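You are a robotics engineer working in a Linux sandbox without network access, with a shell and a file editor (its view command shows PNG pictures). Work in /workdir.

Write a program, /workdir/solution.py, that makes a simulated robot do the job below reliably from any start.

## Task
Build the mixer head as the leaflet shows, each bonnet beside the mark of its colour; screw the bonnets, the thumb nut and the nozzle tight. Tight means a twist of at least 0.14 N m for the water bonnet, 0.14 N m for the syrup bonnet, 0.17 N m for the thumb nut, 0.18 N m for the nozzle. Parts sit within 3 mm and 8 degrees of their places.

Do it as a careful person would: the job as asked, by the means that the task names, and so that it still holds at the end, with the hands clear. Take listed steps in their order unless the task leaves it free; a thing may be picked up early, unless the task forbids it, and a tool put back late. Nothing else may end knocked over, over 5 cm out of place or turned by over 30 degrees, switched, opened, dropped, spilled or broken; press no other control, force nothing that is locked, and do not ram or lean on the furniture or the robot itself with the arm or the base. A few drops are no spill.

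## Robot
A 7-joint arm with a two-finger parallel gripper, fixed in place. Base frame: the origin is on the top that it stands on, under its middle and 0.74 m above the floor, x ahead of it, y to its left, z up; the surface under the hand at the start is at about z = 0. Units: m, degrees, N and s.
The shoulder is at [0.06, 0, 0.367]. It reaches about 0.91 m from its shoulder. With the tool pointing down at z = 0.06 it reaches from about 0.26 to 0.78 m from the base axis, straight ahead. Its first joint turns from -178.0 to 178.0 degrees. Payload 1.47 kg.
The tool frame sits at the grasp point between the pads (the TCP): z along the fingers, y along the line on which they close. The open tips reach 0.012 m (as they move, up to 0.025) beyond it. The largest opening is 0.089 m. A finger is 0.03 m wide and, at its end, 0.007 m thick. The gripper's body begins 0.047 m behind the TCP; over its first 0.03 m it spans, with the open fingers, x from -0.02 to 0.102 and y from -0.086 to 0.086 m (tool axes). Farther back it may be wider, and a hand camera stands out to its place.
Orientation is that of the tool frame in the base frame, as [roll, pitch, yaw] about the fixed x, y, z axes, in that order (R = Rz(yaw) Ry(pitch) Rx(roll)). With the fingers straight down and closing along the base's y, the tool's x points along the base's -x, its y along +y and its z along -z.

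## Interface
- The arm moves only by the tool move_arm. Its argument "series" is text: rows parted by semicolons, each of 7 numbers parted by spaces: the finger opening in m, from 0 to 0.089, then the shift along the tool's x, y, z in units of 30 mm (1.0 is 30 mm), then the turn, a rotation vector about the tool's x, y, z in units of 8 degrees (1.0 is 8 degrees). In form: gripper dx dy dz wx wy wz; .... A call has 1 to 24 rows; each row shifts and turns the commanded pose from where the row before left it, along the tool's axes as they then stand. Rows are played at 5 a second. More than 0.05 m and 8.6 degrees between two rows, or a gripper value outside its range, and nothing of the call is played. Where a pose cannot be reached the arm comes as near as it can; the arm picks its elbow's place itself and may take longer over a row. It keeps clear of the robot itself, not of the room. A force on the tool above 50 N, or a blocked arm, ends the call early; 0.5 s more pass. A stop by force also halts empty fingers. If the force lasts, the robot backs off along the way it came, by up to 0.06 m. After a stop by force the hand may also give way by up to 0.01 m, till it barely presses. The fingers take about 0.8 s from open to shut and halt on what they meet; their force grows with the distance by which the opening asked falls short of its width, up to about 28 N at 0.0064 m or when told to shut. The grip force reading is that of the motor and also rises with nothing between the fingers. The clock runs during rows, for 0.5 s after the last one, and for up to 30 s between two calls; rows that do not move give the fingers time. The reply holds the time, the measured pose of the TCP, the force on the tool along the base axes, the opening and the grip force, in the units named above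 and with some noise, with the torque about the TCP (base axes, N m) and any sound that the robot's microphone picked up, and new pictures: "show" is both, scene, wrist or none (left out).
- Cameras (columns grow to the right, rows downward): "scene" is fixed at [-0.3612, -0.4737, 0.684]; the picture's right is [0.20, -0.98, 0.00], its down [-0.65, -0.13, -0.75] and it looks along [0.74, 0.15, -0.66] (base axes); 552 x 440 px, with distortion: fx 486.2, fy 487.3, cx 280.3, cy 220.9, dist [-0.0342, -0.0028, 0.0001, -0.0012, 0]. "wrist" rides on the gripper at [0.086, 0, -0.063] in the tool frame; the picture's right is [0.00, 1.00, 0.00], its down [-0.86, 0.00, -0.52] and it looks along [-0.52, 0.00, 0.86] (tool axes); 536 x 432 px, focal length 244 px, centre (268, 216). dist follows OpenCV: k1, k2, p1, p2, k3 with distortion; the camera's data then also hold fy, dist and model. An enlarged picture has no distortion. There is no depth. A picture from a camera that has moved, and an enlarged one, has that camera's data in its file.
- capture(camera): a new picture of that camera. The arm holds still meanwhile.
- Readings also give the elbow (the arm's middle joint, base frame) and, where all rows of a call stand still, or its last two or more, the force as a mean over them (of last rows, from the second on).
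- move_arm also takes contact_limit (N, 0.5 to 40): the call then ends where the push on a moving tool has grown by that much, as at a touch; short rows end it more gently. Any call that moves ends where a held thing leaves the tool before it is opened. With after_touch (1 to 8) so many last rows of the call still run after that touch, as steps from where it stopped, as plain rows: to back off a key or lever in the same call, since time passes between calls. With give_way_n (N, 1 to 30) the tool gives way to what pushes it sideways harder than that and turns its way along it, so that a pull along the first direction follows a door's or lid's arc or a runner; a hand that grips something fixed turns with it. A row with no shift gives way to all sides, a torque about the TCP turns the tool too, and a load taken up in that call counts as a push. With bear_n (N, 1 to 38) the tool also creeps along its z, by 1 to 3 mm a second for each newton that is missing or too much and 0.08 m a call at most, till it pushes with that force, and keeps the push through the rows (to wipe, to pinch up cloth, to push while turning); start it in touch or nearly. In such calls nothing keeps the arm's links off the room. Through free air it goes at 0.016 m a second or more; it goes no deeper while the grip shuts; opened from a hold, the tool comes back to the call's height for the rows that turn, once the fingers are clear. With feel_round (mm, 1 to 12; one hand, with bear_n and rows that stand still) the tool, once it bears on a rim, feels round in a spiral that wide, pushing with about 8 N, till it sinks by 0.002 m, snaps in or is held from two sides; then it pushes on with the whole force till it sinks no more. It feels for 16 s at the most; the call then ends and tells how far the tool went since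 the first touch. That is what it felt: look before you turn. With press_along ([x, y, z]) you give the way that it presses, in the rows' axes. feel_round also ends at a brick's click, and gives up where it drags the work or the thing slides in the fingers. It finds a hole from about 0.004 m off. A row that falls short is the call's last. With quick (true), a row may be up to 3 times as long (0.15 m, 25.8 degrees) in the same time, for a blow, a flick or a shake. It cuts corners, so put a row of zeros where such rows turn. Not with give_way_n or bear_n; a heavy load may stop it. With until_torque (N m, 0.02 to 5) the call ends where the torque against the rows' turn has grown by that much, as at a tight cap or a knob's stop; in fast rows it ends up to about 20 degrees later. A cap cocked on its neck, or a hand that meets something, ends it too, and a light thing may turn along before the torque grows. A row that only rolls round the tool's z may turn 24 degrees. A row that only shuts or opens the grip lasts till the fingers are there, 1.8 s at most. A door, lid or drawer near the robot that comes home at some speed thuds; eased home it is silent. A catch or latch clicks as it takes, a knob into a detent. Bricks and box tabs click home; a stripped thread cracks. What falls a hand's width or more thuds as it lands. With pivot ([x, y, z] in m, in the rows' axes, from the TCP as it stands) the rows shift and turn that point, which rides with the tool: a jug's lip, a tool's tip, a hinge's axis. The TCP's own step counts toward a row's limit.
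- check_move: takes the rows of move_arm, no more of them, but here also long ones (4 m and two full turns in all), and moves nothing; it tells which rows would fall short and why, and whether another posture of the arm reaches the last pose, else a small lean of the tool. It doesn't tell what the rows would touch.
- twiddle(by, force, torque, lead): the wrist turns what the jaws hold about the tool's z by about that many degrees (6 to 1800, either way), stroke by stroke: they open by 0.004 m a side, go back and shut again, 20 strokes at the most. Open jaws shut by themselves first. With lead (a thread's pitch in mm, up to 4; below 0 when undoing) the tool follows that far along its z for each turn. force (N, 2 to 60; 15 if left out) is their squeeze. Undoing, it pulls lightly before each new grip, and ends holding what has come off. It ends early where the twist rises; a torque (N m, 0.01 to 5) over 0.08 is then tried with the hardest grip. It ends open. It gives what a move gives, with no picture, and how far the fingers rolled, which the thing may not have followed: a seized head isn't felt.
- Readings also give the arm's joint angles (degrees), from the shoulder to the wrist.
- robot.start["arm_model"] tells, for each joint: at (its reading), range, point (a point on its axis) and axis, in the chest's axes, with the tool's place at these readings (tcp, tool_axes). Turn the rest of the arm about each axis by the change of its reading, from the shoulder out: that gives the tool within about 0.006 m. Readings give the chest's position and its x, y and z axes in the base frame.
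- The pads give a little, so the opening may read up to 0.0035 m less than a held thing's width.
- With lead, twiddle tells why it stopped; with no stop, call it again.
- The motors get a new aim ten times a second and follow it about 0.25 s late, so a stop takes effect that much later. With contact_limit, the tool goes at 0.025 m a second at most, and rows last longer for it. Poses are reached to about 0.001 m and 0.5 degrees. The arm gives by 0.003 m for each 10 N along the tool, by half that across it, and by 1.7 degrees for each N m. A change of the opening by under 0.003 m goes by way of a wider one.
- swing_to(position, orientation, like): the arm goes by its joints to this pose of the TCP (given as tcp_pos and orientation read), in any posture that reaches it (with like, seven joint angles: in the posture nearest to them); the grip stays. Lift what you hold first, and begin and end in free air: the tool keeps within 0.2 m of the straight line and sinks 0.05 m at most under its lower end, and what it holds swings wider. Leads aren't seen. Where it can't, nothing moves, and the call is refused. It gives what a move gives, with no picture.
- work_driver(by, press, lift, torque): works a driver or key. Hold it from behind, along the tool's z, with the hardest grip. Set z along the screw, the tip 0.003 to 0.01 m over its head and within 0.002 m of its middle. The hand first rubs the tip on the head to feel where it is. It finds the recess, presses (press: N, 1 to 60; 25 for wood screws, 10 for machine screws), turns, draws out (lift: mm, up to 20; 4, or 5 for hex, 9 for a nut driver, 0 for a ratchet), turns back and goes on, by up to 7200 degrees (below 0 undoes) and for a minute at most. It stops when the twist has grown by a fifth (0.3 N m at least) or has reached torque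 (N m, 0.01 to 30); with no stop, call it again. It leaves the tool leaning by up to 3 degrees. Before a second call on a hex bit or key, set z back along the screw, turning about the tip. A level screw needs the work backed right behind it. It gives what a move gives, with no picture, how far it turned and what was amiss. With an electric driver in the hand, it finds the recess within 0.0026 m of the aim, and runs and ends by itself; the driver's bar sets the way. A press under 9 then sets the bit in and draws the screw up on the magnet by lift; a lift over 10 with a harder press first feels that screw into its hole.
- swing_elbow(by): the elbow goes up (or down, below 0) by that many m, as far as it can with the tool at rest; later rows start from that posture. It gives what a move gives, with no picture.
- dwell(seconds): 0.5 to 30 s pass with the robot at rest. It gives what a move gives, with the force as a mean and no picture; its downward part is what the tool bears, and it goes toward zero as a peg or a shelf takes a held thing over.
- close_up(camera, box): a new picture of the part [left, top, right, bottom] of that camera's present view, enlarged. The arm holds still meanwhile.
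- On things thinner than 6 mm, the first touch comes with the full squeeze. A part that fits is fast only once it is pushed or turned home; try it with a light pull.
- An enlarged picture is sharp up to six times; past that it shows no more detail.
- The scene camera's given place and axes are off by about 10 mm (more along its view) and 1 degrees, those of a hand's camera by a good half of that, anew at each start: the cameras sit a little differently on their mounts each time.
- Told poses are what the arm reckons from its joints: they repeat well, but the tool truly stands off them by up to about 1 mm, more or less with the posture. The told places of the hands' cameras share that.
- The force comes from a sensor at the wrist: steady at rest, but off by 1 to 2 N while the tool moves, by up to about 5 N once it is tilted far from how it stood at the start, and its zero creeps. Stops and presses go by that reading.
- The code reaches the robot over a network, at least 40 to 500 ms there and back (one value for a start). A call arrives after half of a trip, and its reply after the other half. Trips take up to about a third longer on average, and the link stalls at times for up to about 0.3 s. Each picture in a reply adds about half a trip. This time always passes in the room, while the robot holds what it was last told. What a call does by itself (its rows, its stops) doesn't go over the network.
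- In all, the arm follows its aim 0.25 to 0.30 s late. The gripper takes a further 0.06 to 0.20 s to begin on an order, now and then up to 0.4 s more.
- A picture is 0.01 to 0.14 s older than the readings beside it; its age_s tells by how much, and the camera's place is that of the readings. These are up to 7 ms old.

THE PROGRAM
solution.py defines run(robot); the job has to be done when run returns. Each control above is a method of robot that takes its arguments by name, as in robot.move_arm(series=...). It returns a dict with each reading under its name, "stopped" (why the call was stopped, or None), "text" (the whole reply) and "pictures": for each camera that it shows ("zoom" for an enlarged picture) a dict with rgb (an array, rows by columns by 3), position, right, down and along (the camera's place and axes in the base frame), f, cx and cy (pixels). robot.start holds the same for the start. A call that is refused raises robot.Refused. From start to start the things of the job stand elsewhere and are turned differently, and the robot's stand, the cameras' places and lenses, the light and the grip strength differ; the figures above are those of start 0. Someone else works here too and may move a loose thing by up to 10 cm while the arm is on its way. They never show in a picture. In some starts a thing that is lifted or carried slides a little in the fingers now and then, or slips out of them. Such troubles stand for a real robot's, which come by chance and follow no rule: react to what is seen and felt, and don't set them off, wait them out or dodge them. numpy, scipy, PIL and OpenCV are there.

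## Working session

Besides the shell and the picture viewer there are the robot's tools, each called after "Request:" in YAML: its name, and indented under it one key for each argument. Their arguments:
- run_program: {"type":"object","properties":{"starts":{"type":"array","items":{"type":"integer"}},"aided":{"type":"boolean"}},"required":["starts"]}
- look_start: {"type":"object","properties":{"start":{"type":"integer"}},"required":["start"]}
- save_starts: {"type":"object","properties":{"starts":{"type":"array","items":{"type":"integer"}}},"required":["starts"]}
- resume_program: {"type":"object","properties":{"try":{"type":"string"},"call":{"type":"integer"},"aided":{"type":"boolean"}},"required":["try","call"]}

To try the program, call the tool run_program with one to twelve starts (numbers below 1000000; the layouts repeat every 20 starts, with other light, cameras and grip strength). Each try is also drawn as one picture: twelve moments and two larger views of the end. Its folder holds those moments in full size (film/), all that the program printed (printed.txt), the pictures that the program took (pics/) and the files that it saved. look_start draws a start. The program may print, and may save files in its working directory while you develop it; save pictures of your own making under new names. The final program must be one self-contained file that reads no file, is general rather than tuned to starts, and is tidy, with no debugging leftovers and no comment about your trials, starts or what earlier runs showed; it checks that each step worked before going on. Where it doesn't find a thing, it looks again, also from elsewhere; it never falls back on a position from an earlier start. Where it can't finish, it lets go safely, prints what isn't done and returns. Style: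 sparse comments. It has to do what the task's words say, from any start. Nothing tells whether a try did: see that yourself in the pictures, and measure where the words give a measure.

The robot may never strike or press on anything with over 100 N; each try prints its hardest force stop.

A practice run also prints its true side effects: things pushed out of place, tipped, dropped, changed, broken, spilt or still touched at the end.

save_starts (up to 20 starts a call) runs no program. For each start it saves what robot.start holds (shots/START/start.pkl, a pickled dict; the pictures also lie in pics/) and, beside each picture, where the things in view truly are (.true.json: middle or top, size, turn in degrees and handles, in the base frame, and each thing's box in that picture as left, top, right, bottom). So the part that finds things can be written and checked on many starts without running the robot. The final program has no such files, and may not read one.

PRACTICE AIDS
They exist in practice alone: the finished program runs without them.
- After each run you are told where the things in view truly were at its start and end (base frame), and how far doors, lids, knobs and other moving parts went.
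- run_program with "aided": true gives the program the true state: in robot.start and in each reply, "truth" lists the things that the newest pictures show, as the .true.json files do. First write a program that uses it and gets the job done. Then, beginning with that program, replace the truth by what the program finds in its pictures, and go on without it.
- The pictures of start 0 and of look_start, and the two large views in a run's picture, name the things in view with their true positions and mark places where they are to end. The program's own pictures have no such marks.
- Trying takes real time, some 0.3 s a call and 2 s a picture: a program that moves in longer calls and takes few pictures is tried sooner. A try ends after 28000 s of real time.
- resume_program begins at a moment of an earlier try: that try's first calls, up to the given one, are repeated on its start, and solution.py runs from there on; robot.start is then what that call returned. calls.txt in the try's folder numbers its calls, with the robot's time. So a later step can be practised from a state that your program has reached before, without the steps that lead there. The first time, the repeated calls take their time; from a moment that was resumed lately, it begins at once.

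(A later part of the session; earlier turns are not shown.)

View /workdir/runs/015_start107/film.png

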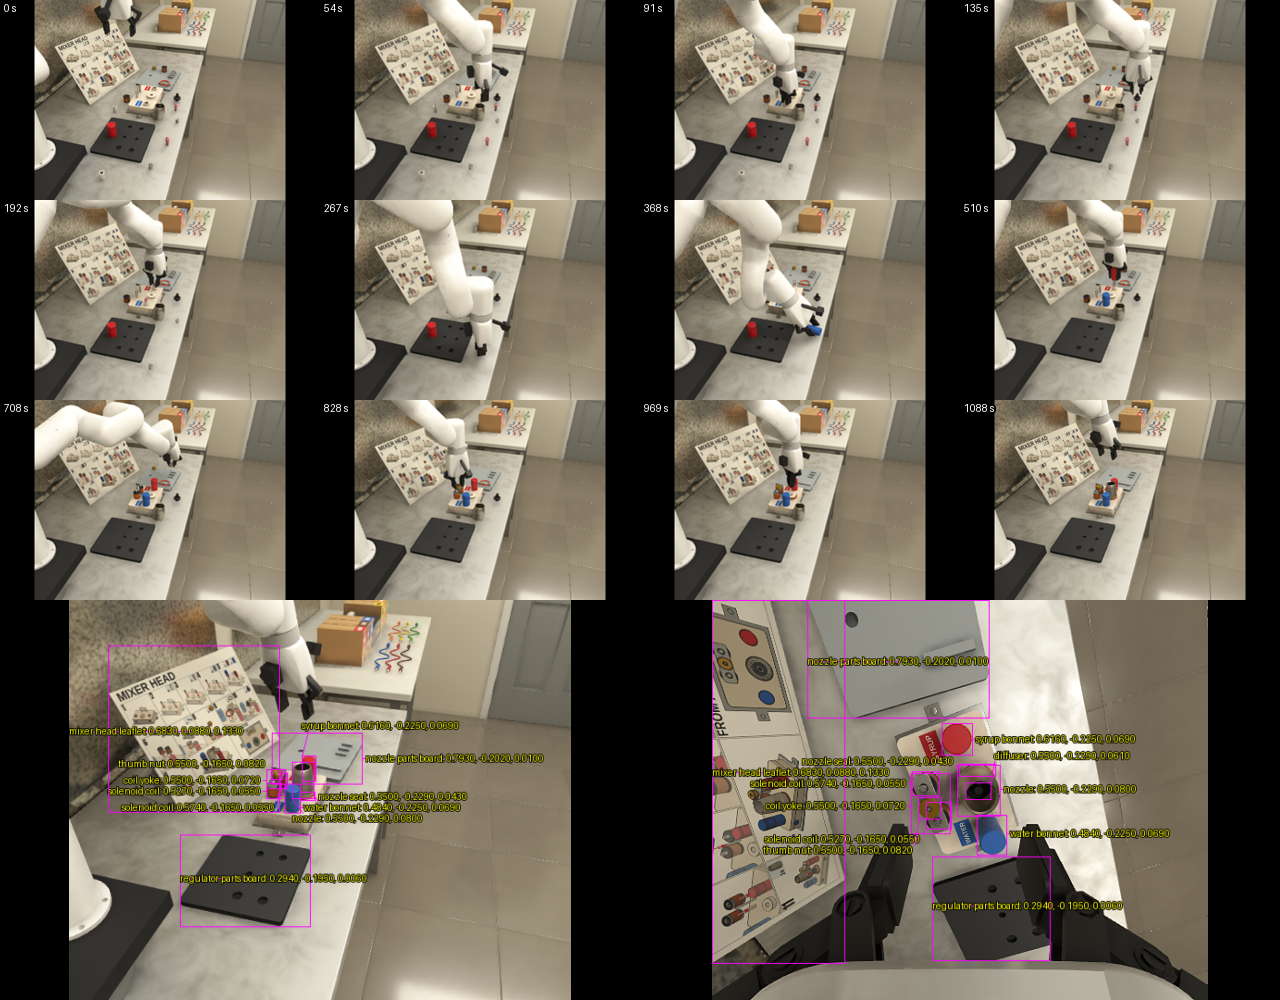

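```bash
cd /workdir && wc -l src/*.py && ls dev runs
```

```text
   226 src/a_base.py
    85 src/b_arm.py
   132 src/c_view.py
    83 src/d_body.py
   178 src/e_shapes.py
   124 src/f_parts.py
   184 src/g_find.py
   208 src/h_cell.py
   243 src/h_finder.py
   177 src/i_plan.py
   373 src/j_job.py
  2013 total
dev:
bodycal.py
bodycal2.py
build.py
data.py
ed.py
fit0.py
kin.py
lay.py
load.py
montage.py
pics.py
plantest.py
prof.py
prof2.py
rec.py
recal.py
sheet.py
snap.py
sol.py
st.py
state.py
t1.py
t10.py
t11.py
t12.py
t13.py
t14.py
t15.py
t16.py
t17.py
t18.py
t19.py
t2.py
t20.py
t21.py
t3.py
t4.py
t5.py
t6.py
t7.py
t8.py
t9.py
tab.py
table.py
tr.py
world.py
x1.py
x2.py
x3.py
x4.py
x5.py
x5_old.py
x6.py

runs:
002_start1
003_start6
004_start0
005_start0
005_start11
007_start10
007_start14
007_start17
007_start19
007_start3
007_start6
007_start7
007_start9
008_start0
008_start1
008_start11
008_start12
008_start15
008_start16
008_start18
008_start2
008_start3
008_start4
008_start5
008_start8
009_start11
010_start11
011_start11
012_start11
013_start11
013_start4
013_start9
014_start9
015_start100
015_start101
015_start102
015_start103
015_start105
015_start106
015_start107
015_start108
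015_start109
015_start110
015_start112
015_start113
```

```bash
cd /workdir && cat src/a_base.py src/b_arm.py
```

```text
"""Builds the mixer head: finds the parts, stands them up where needed, fits them and screws them tight."""
import cv2
import numpy as np
from scipy.spatial.transform import Rotation

MM = 0.001
UP = np.array([0.0, 0.0, 1.0])


class Trouble(Exception):
    """A step did not work; it may be tried again."""


class Lacking(Exception):
    """A part cannot be found anywhere."""


def unit(v):
    return v / (np.linalg.norm(v, axis=-1, keepdims=True) + 1e-12)


def cross(a, b):
    i, j = [1, 2, 0], [2, 0, 1]
    return a[..., i] * b[..., j] - a[..., j] * b[..., i]


def frame(R=np.eye(3), p=(0, 0, 0)):
    R, p = np.asarray(R, float), np.asarray(p, float)
    T = np.zeros(np.broadcast_shapes(R.shape[:-2], p.shape[:-1]) + (4, 4))
    T[..., :3, :3], T[..., :3, 3], T[..., 3, 3] = R, p, 1
    return T


def turn(vector):
    return Rotation.from_rotvec(vector).as_matrix()


def about(axis, degrees):
    return turn(np.radians(np.asarray(degrees, float))[..., None] * np.eye(3)["xyz".index(axis)])


def flat(x, y, yaw=0.0, z=0.0):
    return frame(about("z", yaw), (x, y, z))


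def moved(T, shift):
    return frame(p=shift) @ T


def apply(T, points):
    return points @ np.swapaxes(T[..., :3, :3], -1, -2) + (T[..., None, :3, 3] if T.ndim > 2 else T[:3, 3])


def inverse(T):
    return np.linalg.inv(T)


def gap(a, b):
    return np.linalg.norm(a[..., :3, 3] - b[..., :3, 3], axis=-1)


def heading(v):
    return np.degrees(np.arctan2(v[..., 1], v[..., 0]))


def angle(a, b):
    return np.degrees(np.arccos(np.clip((unit(a) * unit(b)).sum(-1), -1, 1)))


def swing_onto(a, b):
    """The smallest rotation that takes direction a to direction b."""
    normal = cross(a, b)
    if np.linalg.norm(normal) < 1e-9:
        normal = cross(a, np.eye(3)[np.argmin(np.abs(a))])
    return turn(unit(normal) * np.radians(angle(a, b)))


def grid(*axes):
    return np.stack(np.meshgrid(*axes, indexing="ij"), -1).reshape(-1, len(axes)).astype(float)


def span(low, high, step):
    return np.linspace(low, high, int(round((high - low) / step)) + 1)


# ---------------------------------------------------------------- kinematics

SHOULDER = np.array([0.06, 0.0, 0.367])
LINKS = np.array([[0, 0, 0], [0, 0, 0.293], [0.0525, 0, 0], [-0.0775, 0, 0.3425], [0, 0, 0],
                  [-0.076, 0, 0.097], [0, 0, 0.1498]])
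JOINT_LOW = np.array([-150, -100, -170, 24, -120, -85, -163])
JOINT_HIGH = np.array([150, 110, 170, 174, 120, 165, 163])
DOWN = about("y", 180)


def forward(joints):
    """Tool poses and the places of the joints for rows of joint angles."""
    q = np.radians(np.atleast_2d(joints))
    R, p, places = np.tile(np.eye(3), (len(q), 1, 1)), np.tile(SHOULDER, (len(q), 1)), []
    for i, link in enumerate(LINKS):
        c, s = np.cos(q[:, i, None]), np.sin(q[:, i, None])
        a, b = (2, 0) if i % 2 else (0, 1)
        R[:, :, a], R[:, :, b] = c * R[:, :, a] + s * R[:, :, b], c * R[:, :, b] - s * R[:, :, a]
        places.append(p)
        p = p + R @ link
    return frame(R * [-1, -1, 1], p), np.stack(places, 1)


def posture(poses):
    """Elbow-up joint angles for tool poses, and whether they reach them."""
    def swept(a, b, normal):
        return np.arctan2((cross(a, b) * normal).sum(1), (a * b).sum(1))

    T = poses.reshape(-1, 4, 4)
    z = T[:, :3, 2]
    heel = T[:, :3, 3] - SHOULDER - (LINKS[5, 2] + LINKS[6, 2]) * z
    upper, fore = np.hypot(LINKS[2, 0], LINKS[1, 2]), np.hypot(LINKS[3, 0], LINKS[3, 2])
    kink, crook = np.arctan2(LINKS[2, 0], LINKS[1, 2]), np.arctan2(-LINKS[3, 0], LINKS[3, 2])
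    y6 = unit(cross(UP, T[:, :3, 3] - SHOULDER))
    for _ in range(16):
        wrist = heel - LINKS[5, 0] * unit(cross(y6, z))
        q1, out = np.arctan2(wrist[:, 1], wrist[:, 0]), np.hypot(wrist[:, 0], wrist[:, 1])
        bend = np.arccos(np.clip(((wrist ** 2).sum(1) - upper ** 2 - fore ** 2) / (2 * upper * fore), -1, 1))
        q2 = np.arctan2(out, wrist[:, 2]) - np.arctan2(fore * np.sin(bend), upper + fore * np.cos(bend)) - kink
        q4 = bend + kink + crook
        y4 = np.stack([-np.sin(q1), np.cos(q1), 0 * q1], 1)
        z5 = np.sin(q2 + q4)[:, None] * cross(y4, UP) + np.cos(q2 + q4)[:, None] * UP
        hinge = cross(z5, z)
        hinge *= np.where((hinge * y4).sum(1) < 0, -1, 1)[:, None]
        y6 = unit(y6 + unit(hinge + 1e-4 * y4))
    q = np.degrees(np.stack([q1, q2, 0 * q1, q4, swept(y4, y6, z5), swept(z5, z, y6), swept(y6, -T[:, :3, 1], z)], 1))
    miss = np.linalg.norm(forward(q)[0][:, :3, 3] - T[:, :3, 3], axis=1)
    return q, (miss < 3 * MM) & ((q > JOINT_LOW) & (q < JOINT_HIGH)).all(1)


def between(start, finish):
    """The postures along a swing."""
    return np.linspace(start, finish, int(np.abs(finish - start).max() / 2) + 3)


# ---------------------------------------------------------------- shapes of the hand and of obstacles

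FULL_OPEN = 0.089


def tip_depth(opening):
    """How far the finger tips stand beyond the TCP; they travel on an arc."""
    return -0.03004 + np.sqrt(0.055 ** 2 - (opening / 2 - 0.009) ** 2)


def hand_balls(opening):
    """The hand as rows of x, y, z and radius in the tool frame."""
    half, tip = opening / 2 / MM, tip_depth(opening) / MM
    rim = [(x, 0) for x in span(-11, 11, 4.4)] + [(s * 13.9, -1.2) for s in (-1, 1)]
    rim += [(s * 15, -z) for s in (-1, 1) for z in (4, 9, 15, 22, 30, 39)]
    finger = [(x, half + y, tip + z, 0) for x, z in rim for y in (0, 7)]
    finger += [(x, half + 8.5, tip - z, 4.5) for x in (-3.5, 3.5) for z in (12, 19, 26, 33)]
    finger += [(x, half + 11, tip - 46, 9) for x in (-6, 6)]
    finger += [(0, half + 25, tip - 56, 10), (0, 46 + 0.72 * half, -44 - 0.45 * half, 11)]
    finger = np.array(finger)
    palm = [(0, y, -67, 22) for y in (-32, -11, 11, 32)] + [(0, y, -100, 33) for y in (-20, 20)]
    palm += [(0, 0, -140, 46), (-42, 0, -90, 21), (-42, 0, -110, 21), (92, 0, -74, 23), (70, 0, -92, 11), (52, 0, -106, 11)]
    return np.vstack([finger, finger * [1, -1, 1, 1], palm]) * MM


def arm_balls(joints):
    """Middles of balls, 5.5 cm in radius, along the arm from the elbow on."""
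    T, at = forward(joints)
    knee = at[:, 6] - LINKS[5, 2] * T[:, :3, 2]
    chain = [(at[:, 3], at[:, 4], 7), (at[:, 4], knee, 2), (knee, at[:, 6], 3)]
    aside = 0.035 * about("z", np.atleast_2d(joints)[:, 0])[:, :, 1]
    return np.stack([a + (b - a) * i / n for a, b, n in chain for i in range(n)] + [at[:, 6], at[:, 3] + aside, at[:, 3] - aside], 1)


class Solid:
    """A box, or a cylinder along its z when given two half sizes."""

    def __init__(self, pose, half):
        self.pose, self.half = pose, np.asarray(half, float)
        self.top = pose[2, 3] + np.abs(pose[2, :3]) @ self.half[[0, -2, -1]]

    def corners(self, margin):
        ends = grid((-1, 1), (-1, 1), (-1, 1)) if len(self.half) == 3 else np.vstack([ring(0, 0, z, 1.03, 12)[:, :3] for z in (-1, 1)])
        return apply(self.pose, ends * (self.half[[0, -2, -1]] + margin))

    def distance(self, points):
        x, y, z = np.abs(self.pose[:3, :3].T @ (points.reshape(-1, 3) - self.pose[:3, 3]).T)
        x, y = (np.sqrt(x * x + y * y) - self.half[0], -1.0) if len(self.half) == 2 else (x - self.half[0], y - self.half[1])
        z = z - self.half[-1]
        outside = np.sqrt(np.maximum(x, 0) ** 2 + np.maximum(y, 0) ** 2 + np.maximum(z, 0) ** 2)
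        return (outside + np.minimum(np.maximum(np.maximum(x, y), z), 0)).reshape(points.shape[:-1])


def block(T, x, y, z):
    """A box between limits in mm in the frame T."""
    limits = np.array([x, y, z]) * MM
    return Solid(T @ frame(p=limits.mean(1)), np.diff(limits)[:, 0] / 2)


def drum(T, x, y, radius, low, high):
    return Solid(T @ frame(p=np.array([x, y, (low + high) / 2]) * MM), np.array([radius, (high - low) / 2]) * MM)


def finger_solids(tool, opening):
    half, tip = opening / 2 / MM, tip_depth(opening) / MM
    pieces = ((15, 0.5, 7, 40, 0), (9, 6, 14, 46, 7), (15, 1, 45, 75, 36))
    return [block(tool, (-x, x), sorted((s * (half + a), s * (half + b))), (tip - c, tip - d))
            for s in (-1, 1) for x, a, b, c, d in pieces]


def clearance(points, radii, solids, limit=0.03):
    """For each row of balls, its least distance from the solids, counted up to the limit."""
    least, radii = np.full(len(points), limit), np.broadcast_to(radii, points.shape[1])
    low, high, balls = points.min(0), points.max(0), np.swapaxes(points, 0, 1)
    middles, spread = (low + high) / 2, np.linalg.norm(high - low, axis=1) / 2 + radii
    for solid in solids:
        near = low[:, 2] - radii < solid.top + limit
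        if near.any():
            near &= solid.distance(middles) < spread + limit
        if near.any():
            least = np.minimum(least, (solid.distance(balls[near]) - radii[near, None]).min(0))
    return least


STAND = [block(np.eye(4), (-135, 150), (-160, 210), (66, 103)), drum(np.eye(4), 0, 0, 105, 0, 70),
         drum(np.eye(4), 60, 0, 70, 100, 430), drum(np.eye(4), -90, 140, 45, 100, 1200)]


# ---------------------------------------------------------------- the arm

class Arm:
    def __init__(self, robot):
        self.robot, self.state, self.grip = robot, robot.start, FULL_OPEN
        self.aim = self.pose

    @property
    def pose(self):
        R = Rotation.from_euler("xyz", self.state["orientation"], degrees=True).as_matrix()
        return frame(R, self.state["tcp_pos"])

    @property
    def joints(self):
        return np.array(self.state["joint angles"], float)

    @property
    def opening(self):
        return self.state["opening"]

    def call(self, name, **arguments):
        try:
            self.state = getattr(self.robot, name)(**arguments)
        except self.robot.Refused as refusal:
            raise Trouble(f"{name} was refused: {refusal}")
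        self.aim = self.pose
        return self.state["stopped"]

    def arrived(self, goal):
        """Rows go on from the commanded pose, which the arm misses a little; tells why it stopped, if it did."""
        if not self.state["stopped"] and np.abs(goal - self.pose)[:3, :3].max() < 0.02 and gap(goal, self.pose) < 2.5 * MM:
            self.aim = goal
        return self.state["stopped"]

    def rows(self, start, goal, step=0.04):
        shift = goal[:3, 3] - start[:3, 3]
        spin = Rotation.from_matrix(start[:3, :3].T @ goal[:3, :3]).as_rotvec()
        n = int(max(1, np.ceil(np.linalg.norm(shift) / step), np.ceil(np.degrees(np.linalg.norm(spin)) / 8)))
        return [[self.grip, *((start[:3, :3] @ turn(spin * i / n)).T @ shift / n / 0.03), *(np.degrees(spin) / n / 8)]
                for i in range(n)]

    def still(self, count=1):
        return [[self.grip, 0, 0, 0, 0, 0, 0]] * count

    def play(self, rows, **options):
        for i in range(0, len(rows), 24):
            series = ";".join(" ".join(f"{value:.5f}" for value in row) for row in rows[i:i + 24])
            if self.call("move_arm", series=series, **options):
                break
        return self.state["stopped"]

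    def line(self, *goals, step=0.04, **options):
        """Straight moves through the goals; tells why they were stopped, if they were."""
        starts = (self.aim,) + goals
        self.play([row for a, b in zip(starts, goals) for row in self.rows(a, b, step)], **options)
        return self.arrived(goals[-1])

    def swing(self, joints, goal=None, splits=3):
        """Goes by the joints, in halves where the arm finds no way at once."""
        goal = forward(joints)[0][0] if goal is None else goal
        angles = Rotation.from_matrix(goal[:3, :3]).as_euler("xyz", degrees=True)
        try:
            self.call("swing_to", position=goal[:3, 3].tolist(), orientation=angles.tolist(), like=joints.tolist())
        except Trouble:
            if not splits:
                raise
            return self.swing((self.joints + joints) / 2, None, splits - 1) or self.swing(joints, goal, splits - 1)
        return self.arrived(goal)

        self.grip = float(np.clip(opening, 0, FULL_OPEN))
        self.line(self.aim)

    def roll(self, degrees):
        count = int(abs(degrees) / 24) + 1
        return self.play([[self.grip, 0, 0, 0, 0, 0, degrees / count / 8]] * count)

    def ease(self, goal, limit=5):
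        """Goes to the goal, slowly at the end, and stops at a touch; gives how far short it ended."""
        back = self.aim[:3, 3] - goal[:3, 3]
        if np.linalg.norm(back) < 8 * MM or not self.line(moved(goal, 6 * MM * unit(back)), step=0.005, contact_limit=limit):
            self.line(goal, step=0.0015, contact_limit=limit)
        return gap(self.pose, goal)
```

```bash
cd /workdir && cat src/j_job.py
```

```text
# ---------------------------------------------------------------- handling the parts

STROKE = 220


class Handler(Planner):
    def __init__(self, robot):
        super().__init__(robot)
        self.exit = None

    def withdraw(self):
        """Goes back along the way by which the hand came down."""
        if self.exit is not None:
            (hover, way), self.exit = self.exit, None
            self.heed(self.arm.line(moved(self.arm.pose, way * max((hover - self.arm.pose[:3, 3]) @ way, 0)), step=0.012))

    def dip(self, goal, way):
        """Eases down to the goal and notes the way back; gives how far short it ended."""
        self.exit = goal[:3, 3] + way, unit(way)
        return self.arm.ease(goal)

    def holds(self):
        return self.held is not None and self.arm.opening > 0.4 * self.held.kind.width

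    def take(self, thing, stop):
        arm, kind, shape = self.arm, thing.kind, thing.kind.shape
        arm.set_grip(kind.width + 2 * GAP)
        self.travel(moved(stop.tool, stop.way))
        view = self.shoot(self.around(thing.middle, kind.size + 0.016))
        cues = self.close_cues(thing, [view])
        score, part = climb(kind, cues, stop.part, np.eye(3), (6, 6, 0), (0, 0, 0))
        if kind is not SPRING:
            part = fit_pose(shape, part, [view], cues[0].screen, np.eye(3), (2, 2, 0.01, 0.01, 0.01, 0.05))
        trace("hover", kind.name, score, (part - stop.part)[:3, 3] / MM, kind=kind.name, pose=part)
        if score < 0.7 * needed(kind) or gap(part, stop.part) > 4 * MM:
            raise Trouble(f"the {kind.name} is not where it was")
        tool = part @ inverse(stop.part) @ stop.tool
        self.heed(arm.line(moved(tool, 0.9 * stop.way)))
        self.spoilt.append(tool)
        if self.dip(tool, stop.way) > 3 * MM:
            raise Trouble(f"the hand met something on its way to the {kind.name}")
        arm.set_grip(kind.width - 0.01)
        trace("shut", (arm.opening - kind.width) / MM, (arm.pose - tool)[:3, 3] / MM, np.array(arm.state["wrist_force"]))
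        if not -2.5 * MM < arm.opening - kind.width < 1.5 * MM:
            arm.set_grip(kind.width + 2 * GAP)
            raise Trouble(f"the fingers did not close on the {kind.name} as they should")
        self.spoilt.pop()
        held = inverse(arm.pose) @ part
        squared = held[:3, 0] if kind is YOKE else held[:3, 2]
        R = swing_onto(squared, squared * [1, 0, 1]) @ held[:3, :3]
        thing.in_hand = frame(R, apply(held, shape.middle) * [1, 0, 1] - R @ shape.middle)
        self.held, arm.grip = thing, 0.0
        self.withdraw()
        self.check_hold(fresh=True)

    def check_hold(self, fresh=False):
        """Measures how the part sits between the fingers; gives the view, and whether the part has slid.

        One view does not tell a level shift from an upright one: a small one in a fresh grip counts as level."""
        thing, kind, shape = self.held, self.held.kind, self.held.kind.shape
        if not self.holds():
            raise Trouble(f"the {kind.name} has left the fingers")
        thing.pose = self.arm.pose @ thing.in_hand
        view = self.shoot(np.vstack([self.around(point, 0.014) for point in apply(thing.pose, shape.hull)]))
        cues, expected, level = [Cues(view, thing.middle, FINE)], view.tool @ thing.in_hand, unit(cross(view.tool[:3, 1], UP))
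        axes = np.stack([level, view.tool[:3, 1], cross(level, view.tool[:3, 1])], 1)
        band = apply(expected, kind.band)
        pivot = band[np.linalg.norm(band - apply(view.tool, UP * (tip_depth(kind.width) - 8 * MM)), axis=1).argmin()]
        near, _ = climb(kind, cues, expected, axes, (0.4, 0.5, 0), (0, 0, 0), (1, 1, 0.5))
        far, pose = slipped(kind, cues, expected, axes, pivot)
        slid = far > 1.1 * near + 0.03
        slack = (0.5, 0.7, 2, 0.01, 2, 0.01) if slid else (1, 0.7, 0.01, 0.01, 0.01, 0.01) if fresh else (0.01, 0.7, 1, 0.01, 0.01, 0.01)
        pose = pose if slid else expected
        if kind is not SPRING:
            pose = fit_pose(shape, pose, [view], [], axes, slack)
        trace("hold", kind.name, near, far, "SLID" * int(slid), (apply(pose, shape.middle) - apply(expected, shape.middle)) @ axes / MM, angle(pose[:3, 2], expected[:3, 2]), "open", self.arm.opening / MM, kind=kind.name, pose=pose, expected=expected)
        thing.in_hand, thing.pose = inverse(view.tool) @ pose, pose
        return view, slid

    def stop_at(self, targets, rise=0, lifts=(0, 2, 4, 6)):
        """The best stop for the held part at one of the targets, or a little above; or None."""
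        for lift in lifts:
            raised = [moved(target, lift * MM * UP) for target in targets]
            stop = self.stops(self.held, raised, inverse(self.held.in_hand)[None], rise and rise - lift * MM)[1](0)
            if stop:
                return stop
        return None

    def carry(self, targets, rise=0):
        """Brings the held part over one of the targets; gives the stop and a view of the part, or None."""
        for _ in range(3):
            stop = self.stop_at(targets, rise)
            if stop is None:
                break
            self.travel(moved(stop.tool, stop.way))
            view, slid = self.check_hold()
            if not slid:
                return stop, view
        return None

    def aligned(self, target):
        """The hand's pose, turned as little as may be, that puts the held part at the target."""
        part = self.arm.pose @ self.held.in_hand
        R = swing_onto(part[:3, 2], target[:3, 2]) @ part[:3, :3]
        if self.held.kind is YOKE:
            R = about("z", (heading(target[:3, 0]) - heading(R[:, 0]) + 90) % 180 - 90) @ R
        return frame(R, target[:3, 3]) @ inverse(self.held.in_hand)

    def let_go(self):
        thing = self.held
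        thing.pose, self.held = self.arm.pose @ thing.in_hand, None
        self.arm.set_grip(thing.kind.width + 2 * GAP)
        self.withdraw()

    def parking(self):
        """Places on the bench for the part as it is held; standing if that can be."""
        thing, kind = self.held, self.held.kind
        spots = self.free_spots(thing)
        for turns, lift in ((None, 0), (kind.rests()[::3], 0), (kind.rests()[::3], 0.01), (kind.rests()[::3], 0.02)):
            for spot in spots:
                targets = self.resting(thing, spot, True) if turns is None else [
                    frame(R, spot + UP * (kind.depth(R) + lift) - R @ kind.shape.middle) for R in turns]
                if self.stop_at(targets, lifts=(0, 3)):
                    return targets
        raise Trouble(f"there is no room to put the {kind.name} down")

    def park(self, targets=None):
        """Puts the held part down on the bench."""
        thing = self.held
        carried = targets and self.carry(targets) or self.carry(self.parking())
        if not carried:
            raise Trouble(f"the {thing.kind.name} could not be put down")
        stop = carried[0]
        goal = moved(self.aligned(stop.part), -MM * UP)
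        self.heed(self.arm.line(moved(goal, 0.9 * stop.way)))
        short = self.dip(goal, stop.way)
        trace("parked", thing.kind.name, short / MM, kind=thing.kind.name, pose=stop.part)
        if short > 6 * MM:
            self.crowded.append(stop.part[:3, 3])
            raise Trouble("the place on the bench is not free")
        self.let_go()

    def foot(self, seat):
        """The height of the held part's foot over the body, in mm."""
        return (inverse(seat.body) @ self.arm.pose @ self.held.in_hand)[2, 3] / MM

    def view_of(self, seat):
        return self.shoot(self.around(seat.pose((DECK + seat.entry) / 2)[:3, 3], 0.075))

    def look_at_body(self, seat, views):
        """Measures the body anew from where the hand is now."""
        solids = [solid for thing in self.things for solid in thing.solids()]
        body = fit_pose(VALVE, self.body, views, solids, np.eye(3), (1, 1, 0.7, 0.01, 0.01, 0.15))
        trace("body", (apply(body, UP * 0.05) - apply(self.body, UP * 0.05)) / MM, kind="body", pose=body)
        seat.body = body if gap(body, self.body) < 3 * MM else self.body

    def insert(self, seat):
        """Sets the held part into its seat and lets go; tells whether the grip allowed that."""
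        arm, thing = self.arm, self.held
        targets, rise = self.seating(seat)
        carried = self.carry(targets, rise)
        if not carried:
            return False
        stop, view = carried
        depth = seat.rest + seat.drop + (stop.part - targets[0])[2, 3] / MM
        self.look_at_body(seat, [view, self.view_of(seat)])
        self.heed(arm.line(self.aligned(seat.pose(seat.entry + 6)), step=0.008))
        seat.thing, goal = thing, self.aligned(seat.pose(depth - (depth < seat.rest + 0.5)))
        self.exit = goal[:3, 3] + UP * max(0.06, rise + 0.01), UP
        arm.line(goal, step=0.0015, contact_limit=5)
        trace("sunk", self.foot(seat), "of", depth, np.array(arm.state["wrist_force"]))
        if self.holds() and self.foot(seat) > depth + 2.2:
            arm.play(arm.still(3), bear_n=8, feel_round=2 + thing.failures // 2, press_along=(-UP @ arm.pose[:3, :3]).tolist())
            trace("felt", self.foot(seat), (arm.pose - goal)[:2, 3] / MM, np.array(arm.state["wrist_force"]))
            if self.foot(seat) > depth + 1:
                arm.line(moved(arm.pose, UP * (goal - arm.pose)[2, 3]), step=0.0015, contact_limit=6)
                trace("sunk", self.foot(seat), "of", depth, np.array(arm.state["wrist_force"]))
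        if not self.holds() or self.foot(seat) > depth + 2.2:
            raise Trouble(f"the {thing.kind.name} would not go in")
        self.let_go()
        return True

    def height_at(self, seat, views):
        """How high the part's foot is on its seat, in mm; infinite where it is askew or does not show."""
        thing, kind = seat.thing, seat.kind
        self.look_at_body(seat, views)
        cues = self.close_cues(thing, views)
        steps = grid(span(-0.5, 0.5, 0.25), span(-0.5, 0.5, 0.25), [0]) * MM
        poses = [seat.pose(height) for height in np.arange(seat.home - 4, seat.entry + 4)]
        score, pose = best_pose(kind, cues, [(T[:3, :3], apply(T, kind.shape.middle) + steps) for T in poses])
        askew, leaning = climb(kind, cues, pose, np.eye(3), (4, 4, 4), (12, 12, 0), (1, 0.5))
        if askew > 1.2 * score + 0.05:
            pose = leaning
        trace("seated", kind.name, score, askew, apply(inverse(seat.pose(0)), pose[:3, 3]) / MM, angle(pose[:3, 2], UP), kind=kind.name, pose=pose)
        if max(score, askew) < 0.6 * needed(kind):
            return np.inf
        thing.pose, foot = pose, apply(inverse(seat.pose(0)), pose[:3, 3]) / MM
        return foot[2] if np.hypot(*foot[:2]) < 2.5 and angle(pose[:3, 2], UP) < 6 else np.inf

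    def sits(self, seat, height, play, here=True):
        """Whether the part is on its seat no higher than that, seen from here or else from two sides."""
        thing = seat.thing
        thing.pose = seat.pose(height)
        if here and self.height_at(seat, [self.view_of(seat)]) < height + play:
            return True
        thing.pose = seat.pose(height)
        return self.height_at(seat, self.close_views(thing)) < height + play

    def spin(self, seat, degrees, torque):
        """Turns a part on its thread stroke by stroke; tells whether the twist stopped it."""
        arm, thread, width, way = self.arm, seat.thread, seat.kind.width, np.sign(degrees)
        foot = np.clip(seat.thing.pose[2, 3] / MM, seat.home, thread.start)
        tools = seat.pose(thread.tips) @ frame(about("z", span(0, 355, 5)) @ DOWN, UP * tip_depth(width))
        tool = tools[np.abs(posture(tools)[0][:, 6] + way * STROKE / 2).argmin()]
        rise = UP * (seat.kind.shape.height + 0.015 - thread.tips * MM)
        arm.set_grip(width + 2 * GAP)
        self.travel(moved(tool, foot * MM * UP + rise))
        self.look_at_body(seat, [self.view_of(seat)])
        tool[:2, 3] = seat.pose(0)[:2, 3]
        wound, stopped = arm.joints[6], None
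        for _ in range(int(abs(degrees) / STROKE) + 1):
            if self.dip(moved(tool, foot * MM * UP), rise + 0.03 * UP) > 3 * MM:
                raise Trouble(f"the hand met something at the {seat.kind.name}")
            stopped = arm.call("twiddle", by=way * STROKE, lead=way * thread.pitch, torque=torque)
            trace("twiddle", arm.state.get("fingers rolled"), "z", (arm.pose - tool)[2, 3] / MM, arm.joints, arm.opening / MM)
            arm.set_grip(width + 0.008)
            if stopped:
                break
            foot = np.clip(foot - way * STROKE / 360 * thread.pitch, seat.home, thread.start)
            back = wound - arm.joints[6]
            self.heed(arm.roll(back + (heading(arm.pose[:3, 0]) - heading(tool[:3, 0]) - back + 180) % 360 - 180))
        self.withdraw()
        return bool(stopped) and "twist" in stopped

    def tighten(self, seat):
        thread = seat.thread
        length = 360 * (thread.start - seat.home) / thread.pitch
        stopped = self.spin(seat, length + 720, 1.6 * thread.torque)
        home = self.sits(seat, seat.home, 2.2)
        if home and not stopped:
            stopped = self.spin(seat, 360, 1.25 * thread.torque)
        if stopped and not home:
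            self.spin(seat, -length, 3 * thread.torque)
        seat.done = stopped and home
        if not seat.done:
            seat.thing.fitted = False
            raise Trouble(f"the {seat.kind.name} did not come tight")


# ---------------------------------------------------------------- the job

class Builder(Handler):
    def fetch(self, seat):
        """Takes a part for the seat; stands it up first, or moves a neighbour aside, where no grip serves."""
        things = [thing for thing in self.loose() if thing.kind is seat.kind]
        if not things:
            self.hunt([seat.kind])
            if not any(thing.kind is seat.kind for thing in self.loose()):
                raise Lacking(f"no {seat.kind.name} was found")
            return
        thing = min(things, key=lambda thing: thing.failures + gap(thing.pose, seat.pose(0)))
        if not self.look_over(thing):
            return
        thing.failures += 1
        stop, targets = self.plan(thing, seat)
        if stop is None:
            others = sorted(self.loose(), key=lambda other: np.linalg.norm(other.middle - thing.middle))[1:4]
            for other in others:
                if np.linalg.norm(other.middle - thing.middle) < 0.13 and self.plan(other, None)[0] and self.look_over(other):
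                    thing, (stop, targets) = other, self.plan(other, None)
                    break
        if stop is None:
            raise Trouble(f"no grip was found for the {seat.kind.name}")
        self.take(thing, stop)
        thing.failures = 0
        if targets:
            self.park(targets)

    def look_over(self, thing):
        """Measures a part and checks on its neighbours; tells whether it is still there."""
        place, absent = thing.middle, self.missing()
        if self.inspect(thing):
            self.review([self.shoot(self.around(thing.middle, 0.16))])
        self.hunt([kind for kind in self.missing() if kind not in absent], place)
        return thing in self.things

    def advance(self, seat):
        """Brings a step one stage nearer to its end."""
        if self.held:
            thing = self.held
            thing.failures += 1
            if thing.kind is not seat.kind or thing.failures > 2 or not self.insert(seat):
                seat.thing = None
                return self.park()
            thing.fitted = self.sits(seat, seat.rest, 5.5 if seat.thread else 3)
        elif seat.thing and not seat.thing.fitted:
            seat.thing.fitted = self.sits(seat, seat.rest, 5.5 if seat.thread else 3, here=False)
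        elif seat.thing:
            return self.tighten(seat)
        else:
            return self.fetch(seat)
        if seat.thing.fitted:
            seat.done = seat.thread is None
        else:
            thing, seat.thing = seat.thing, None
            self.look_over(thing)

    def recover(self, seat):
        """After a mishap: clears the hand, and finds a part that has slipped out."""
        self.arm.play(self.arm.still(2))
        lost = self.held if self.held and not self.holds() else None
        if lost:
            lost.pose, self.held = self.arm.pose @ lost.in_hand, None
        self.withdraw()
        if self.held:
            self.check_hold()
        if lost:
            self.arm.set_grip(FULL_OPEN)
            over = lost.kind is seat.kind and np.linalg.norm((lost.middle - seat.pose(0)[:3, 3])[:2]) < 0.015
            seat.thing = lost if over else None
            if not over:
                self.things.remove(lost)
                self.hunt([lost.kind], lost.middle * [1, 1, 0])

    def fill(self, seat):
        """Does one step of the leaflet; tells whether that worked."""
        seat.body, mishap = self.body, False
        for _ in range(24):
            try:
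                if mishap:
                    mishap = False
                    self.recover(seat)
                self.advance(seat)
            except Trouble as trouble:
                trace("TROUBLE", seat.kind.name, trouble)
                mishap = True
            if seat.done:
                break
        return seat.done

    def lower(self):
        """Lowers what the hand holds till it touches, and lets go."""
        if self.holds():
            pose = self.arm.pose
            self.dip(moved(pose, -UP * self.held.balls(pose @ self.held.in_hand)[:, 2].min()), UP * pose[2, 3])
            self.let_go()

    def stand_clear(self):
        """Puts down what the hand may still hold, and lifts it clear."""
        for action in (self.withdraw, lambda: self.holds() and self.park(), self.withdraw, self.lower,
                       lambda: self.travel(self.sight(self.body[:3, 3], 0.36, 15))):
            try:
                action()
            except Trouble as trouble:
                print("While clearing up:", trouble)


def run(robot):
    builder, steps = Builder(robot), seats()
    try:
        builder.explore()
        for seat in steps:
            trace("=====", seat.kind.name)
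            if not builder.fill(seat):
                break
    except (Trouble, Lacking) as trouble:
        print("Stopped:", trouble)
    if builder.body is not None:
        builder.stand_clear()
    undone = [seat.kind.name for seat in steps if not seat.done]
    print("Not done: " + ", ".join(undone) if undone else "The mixer head is built and tight.")
```

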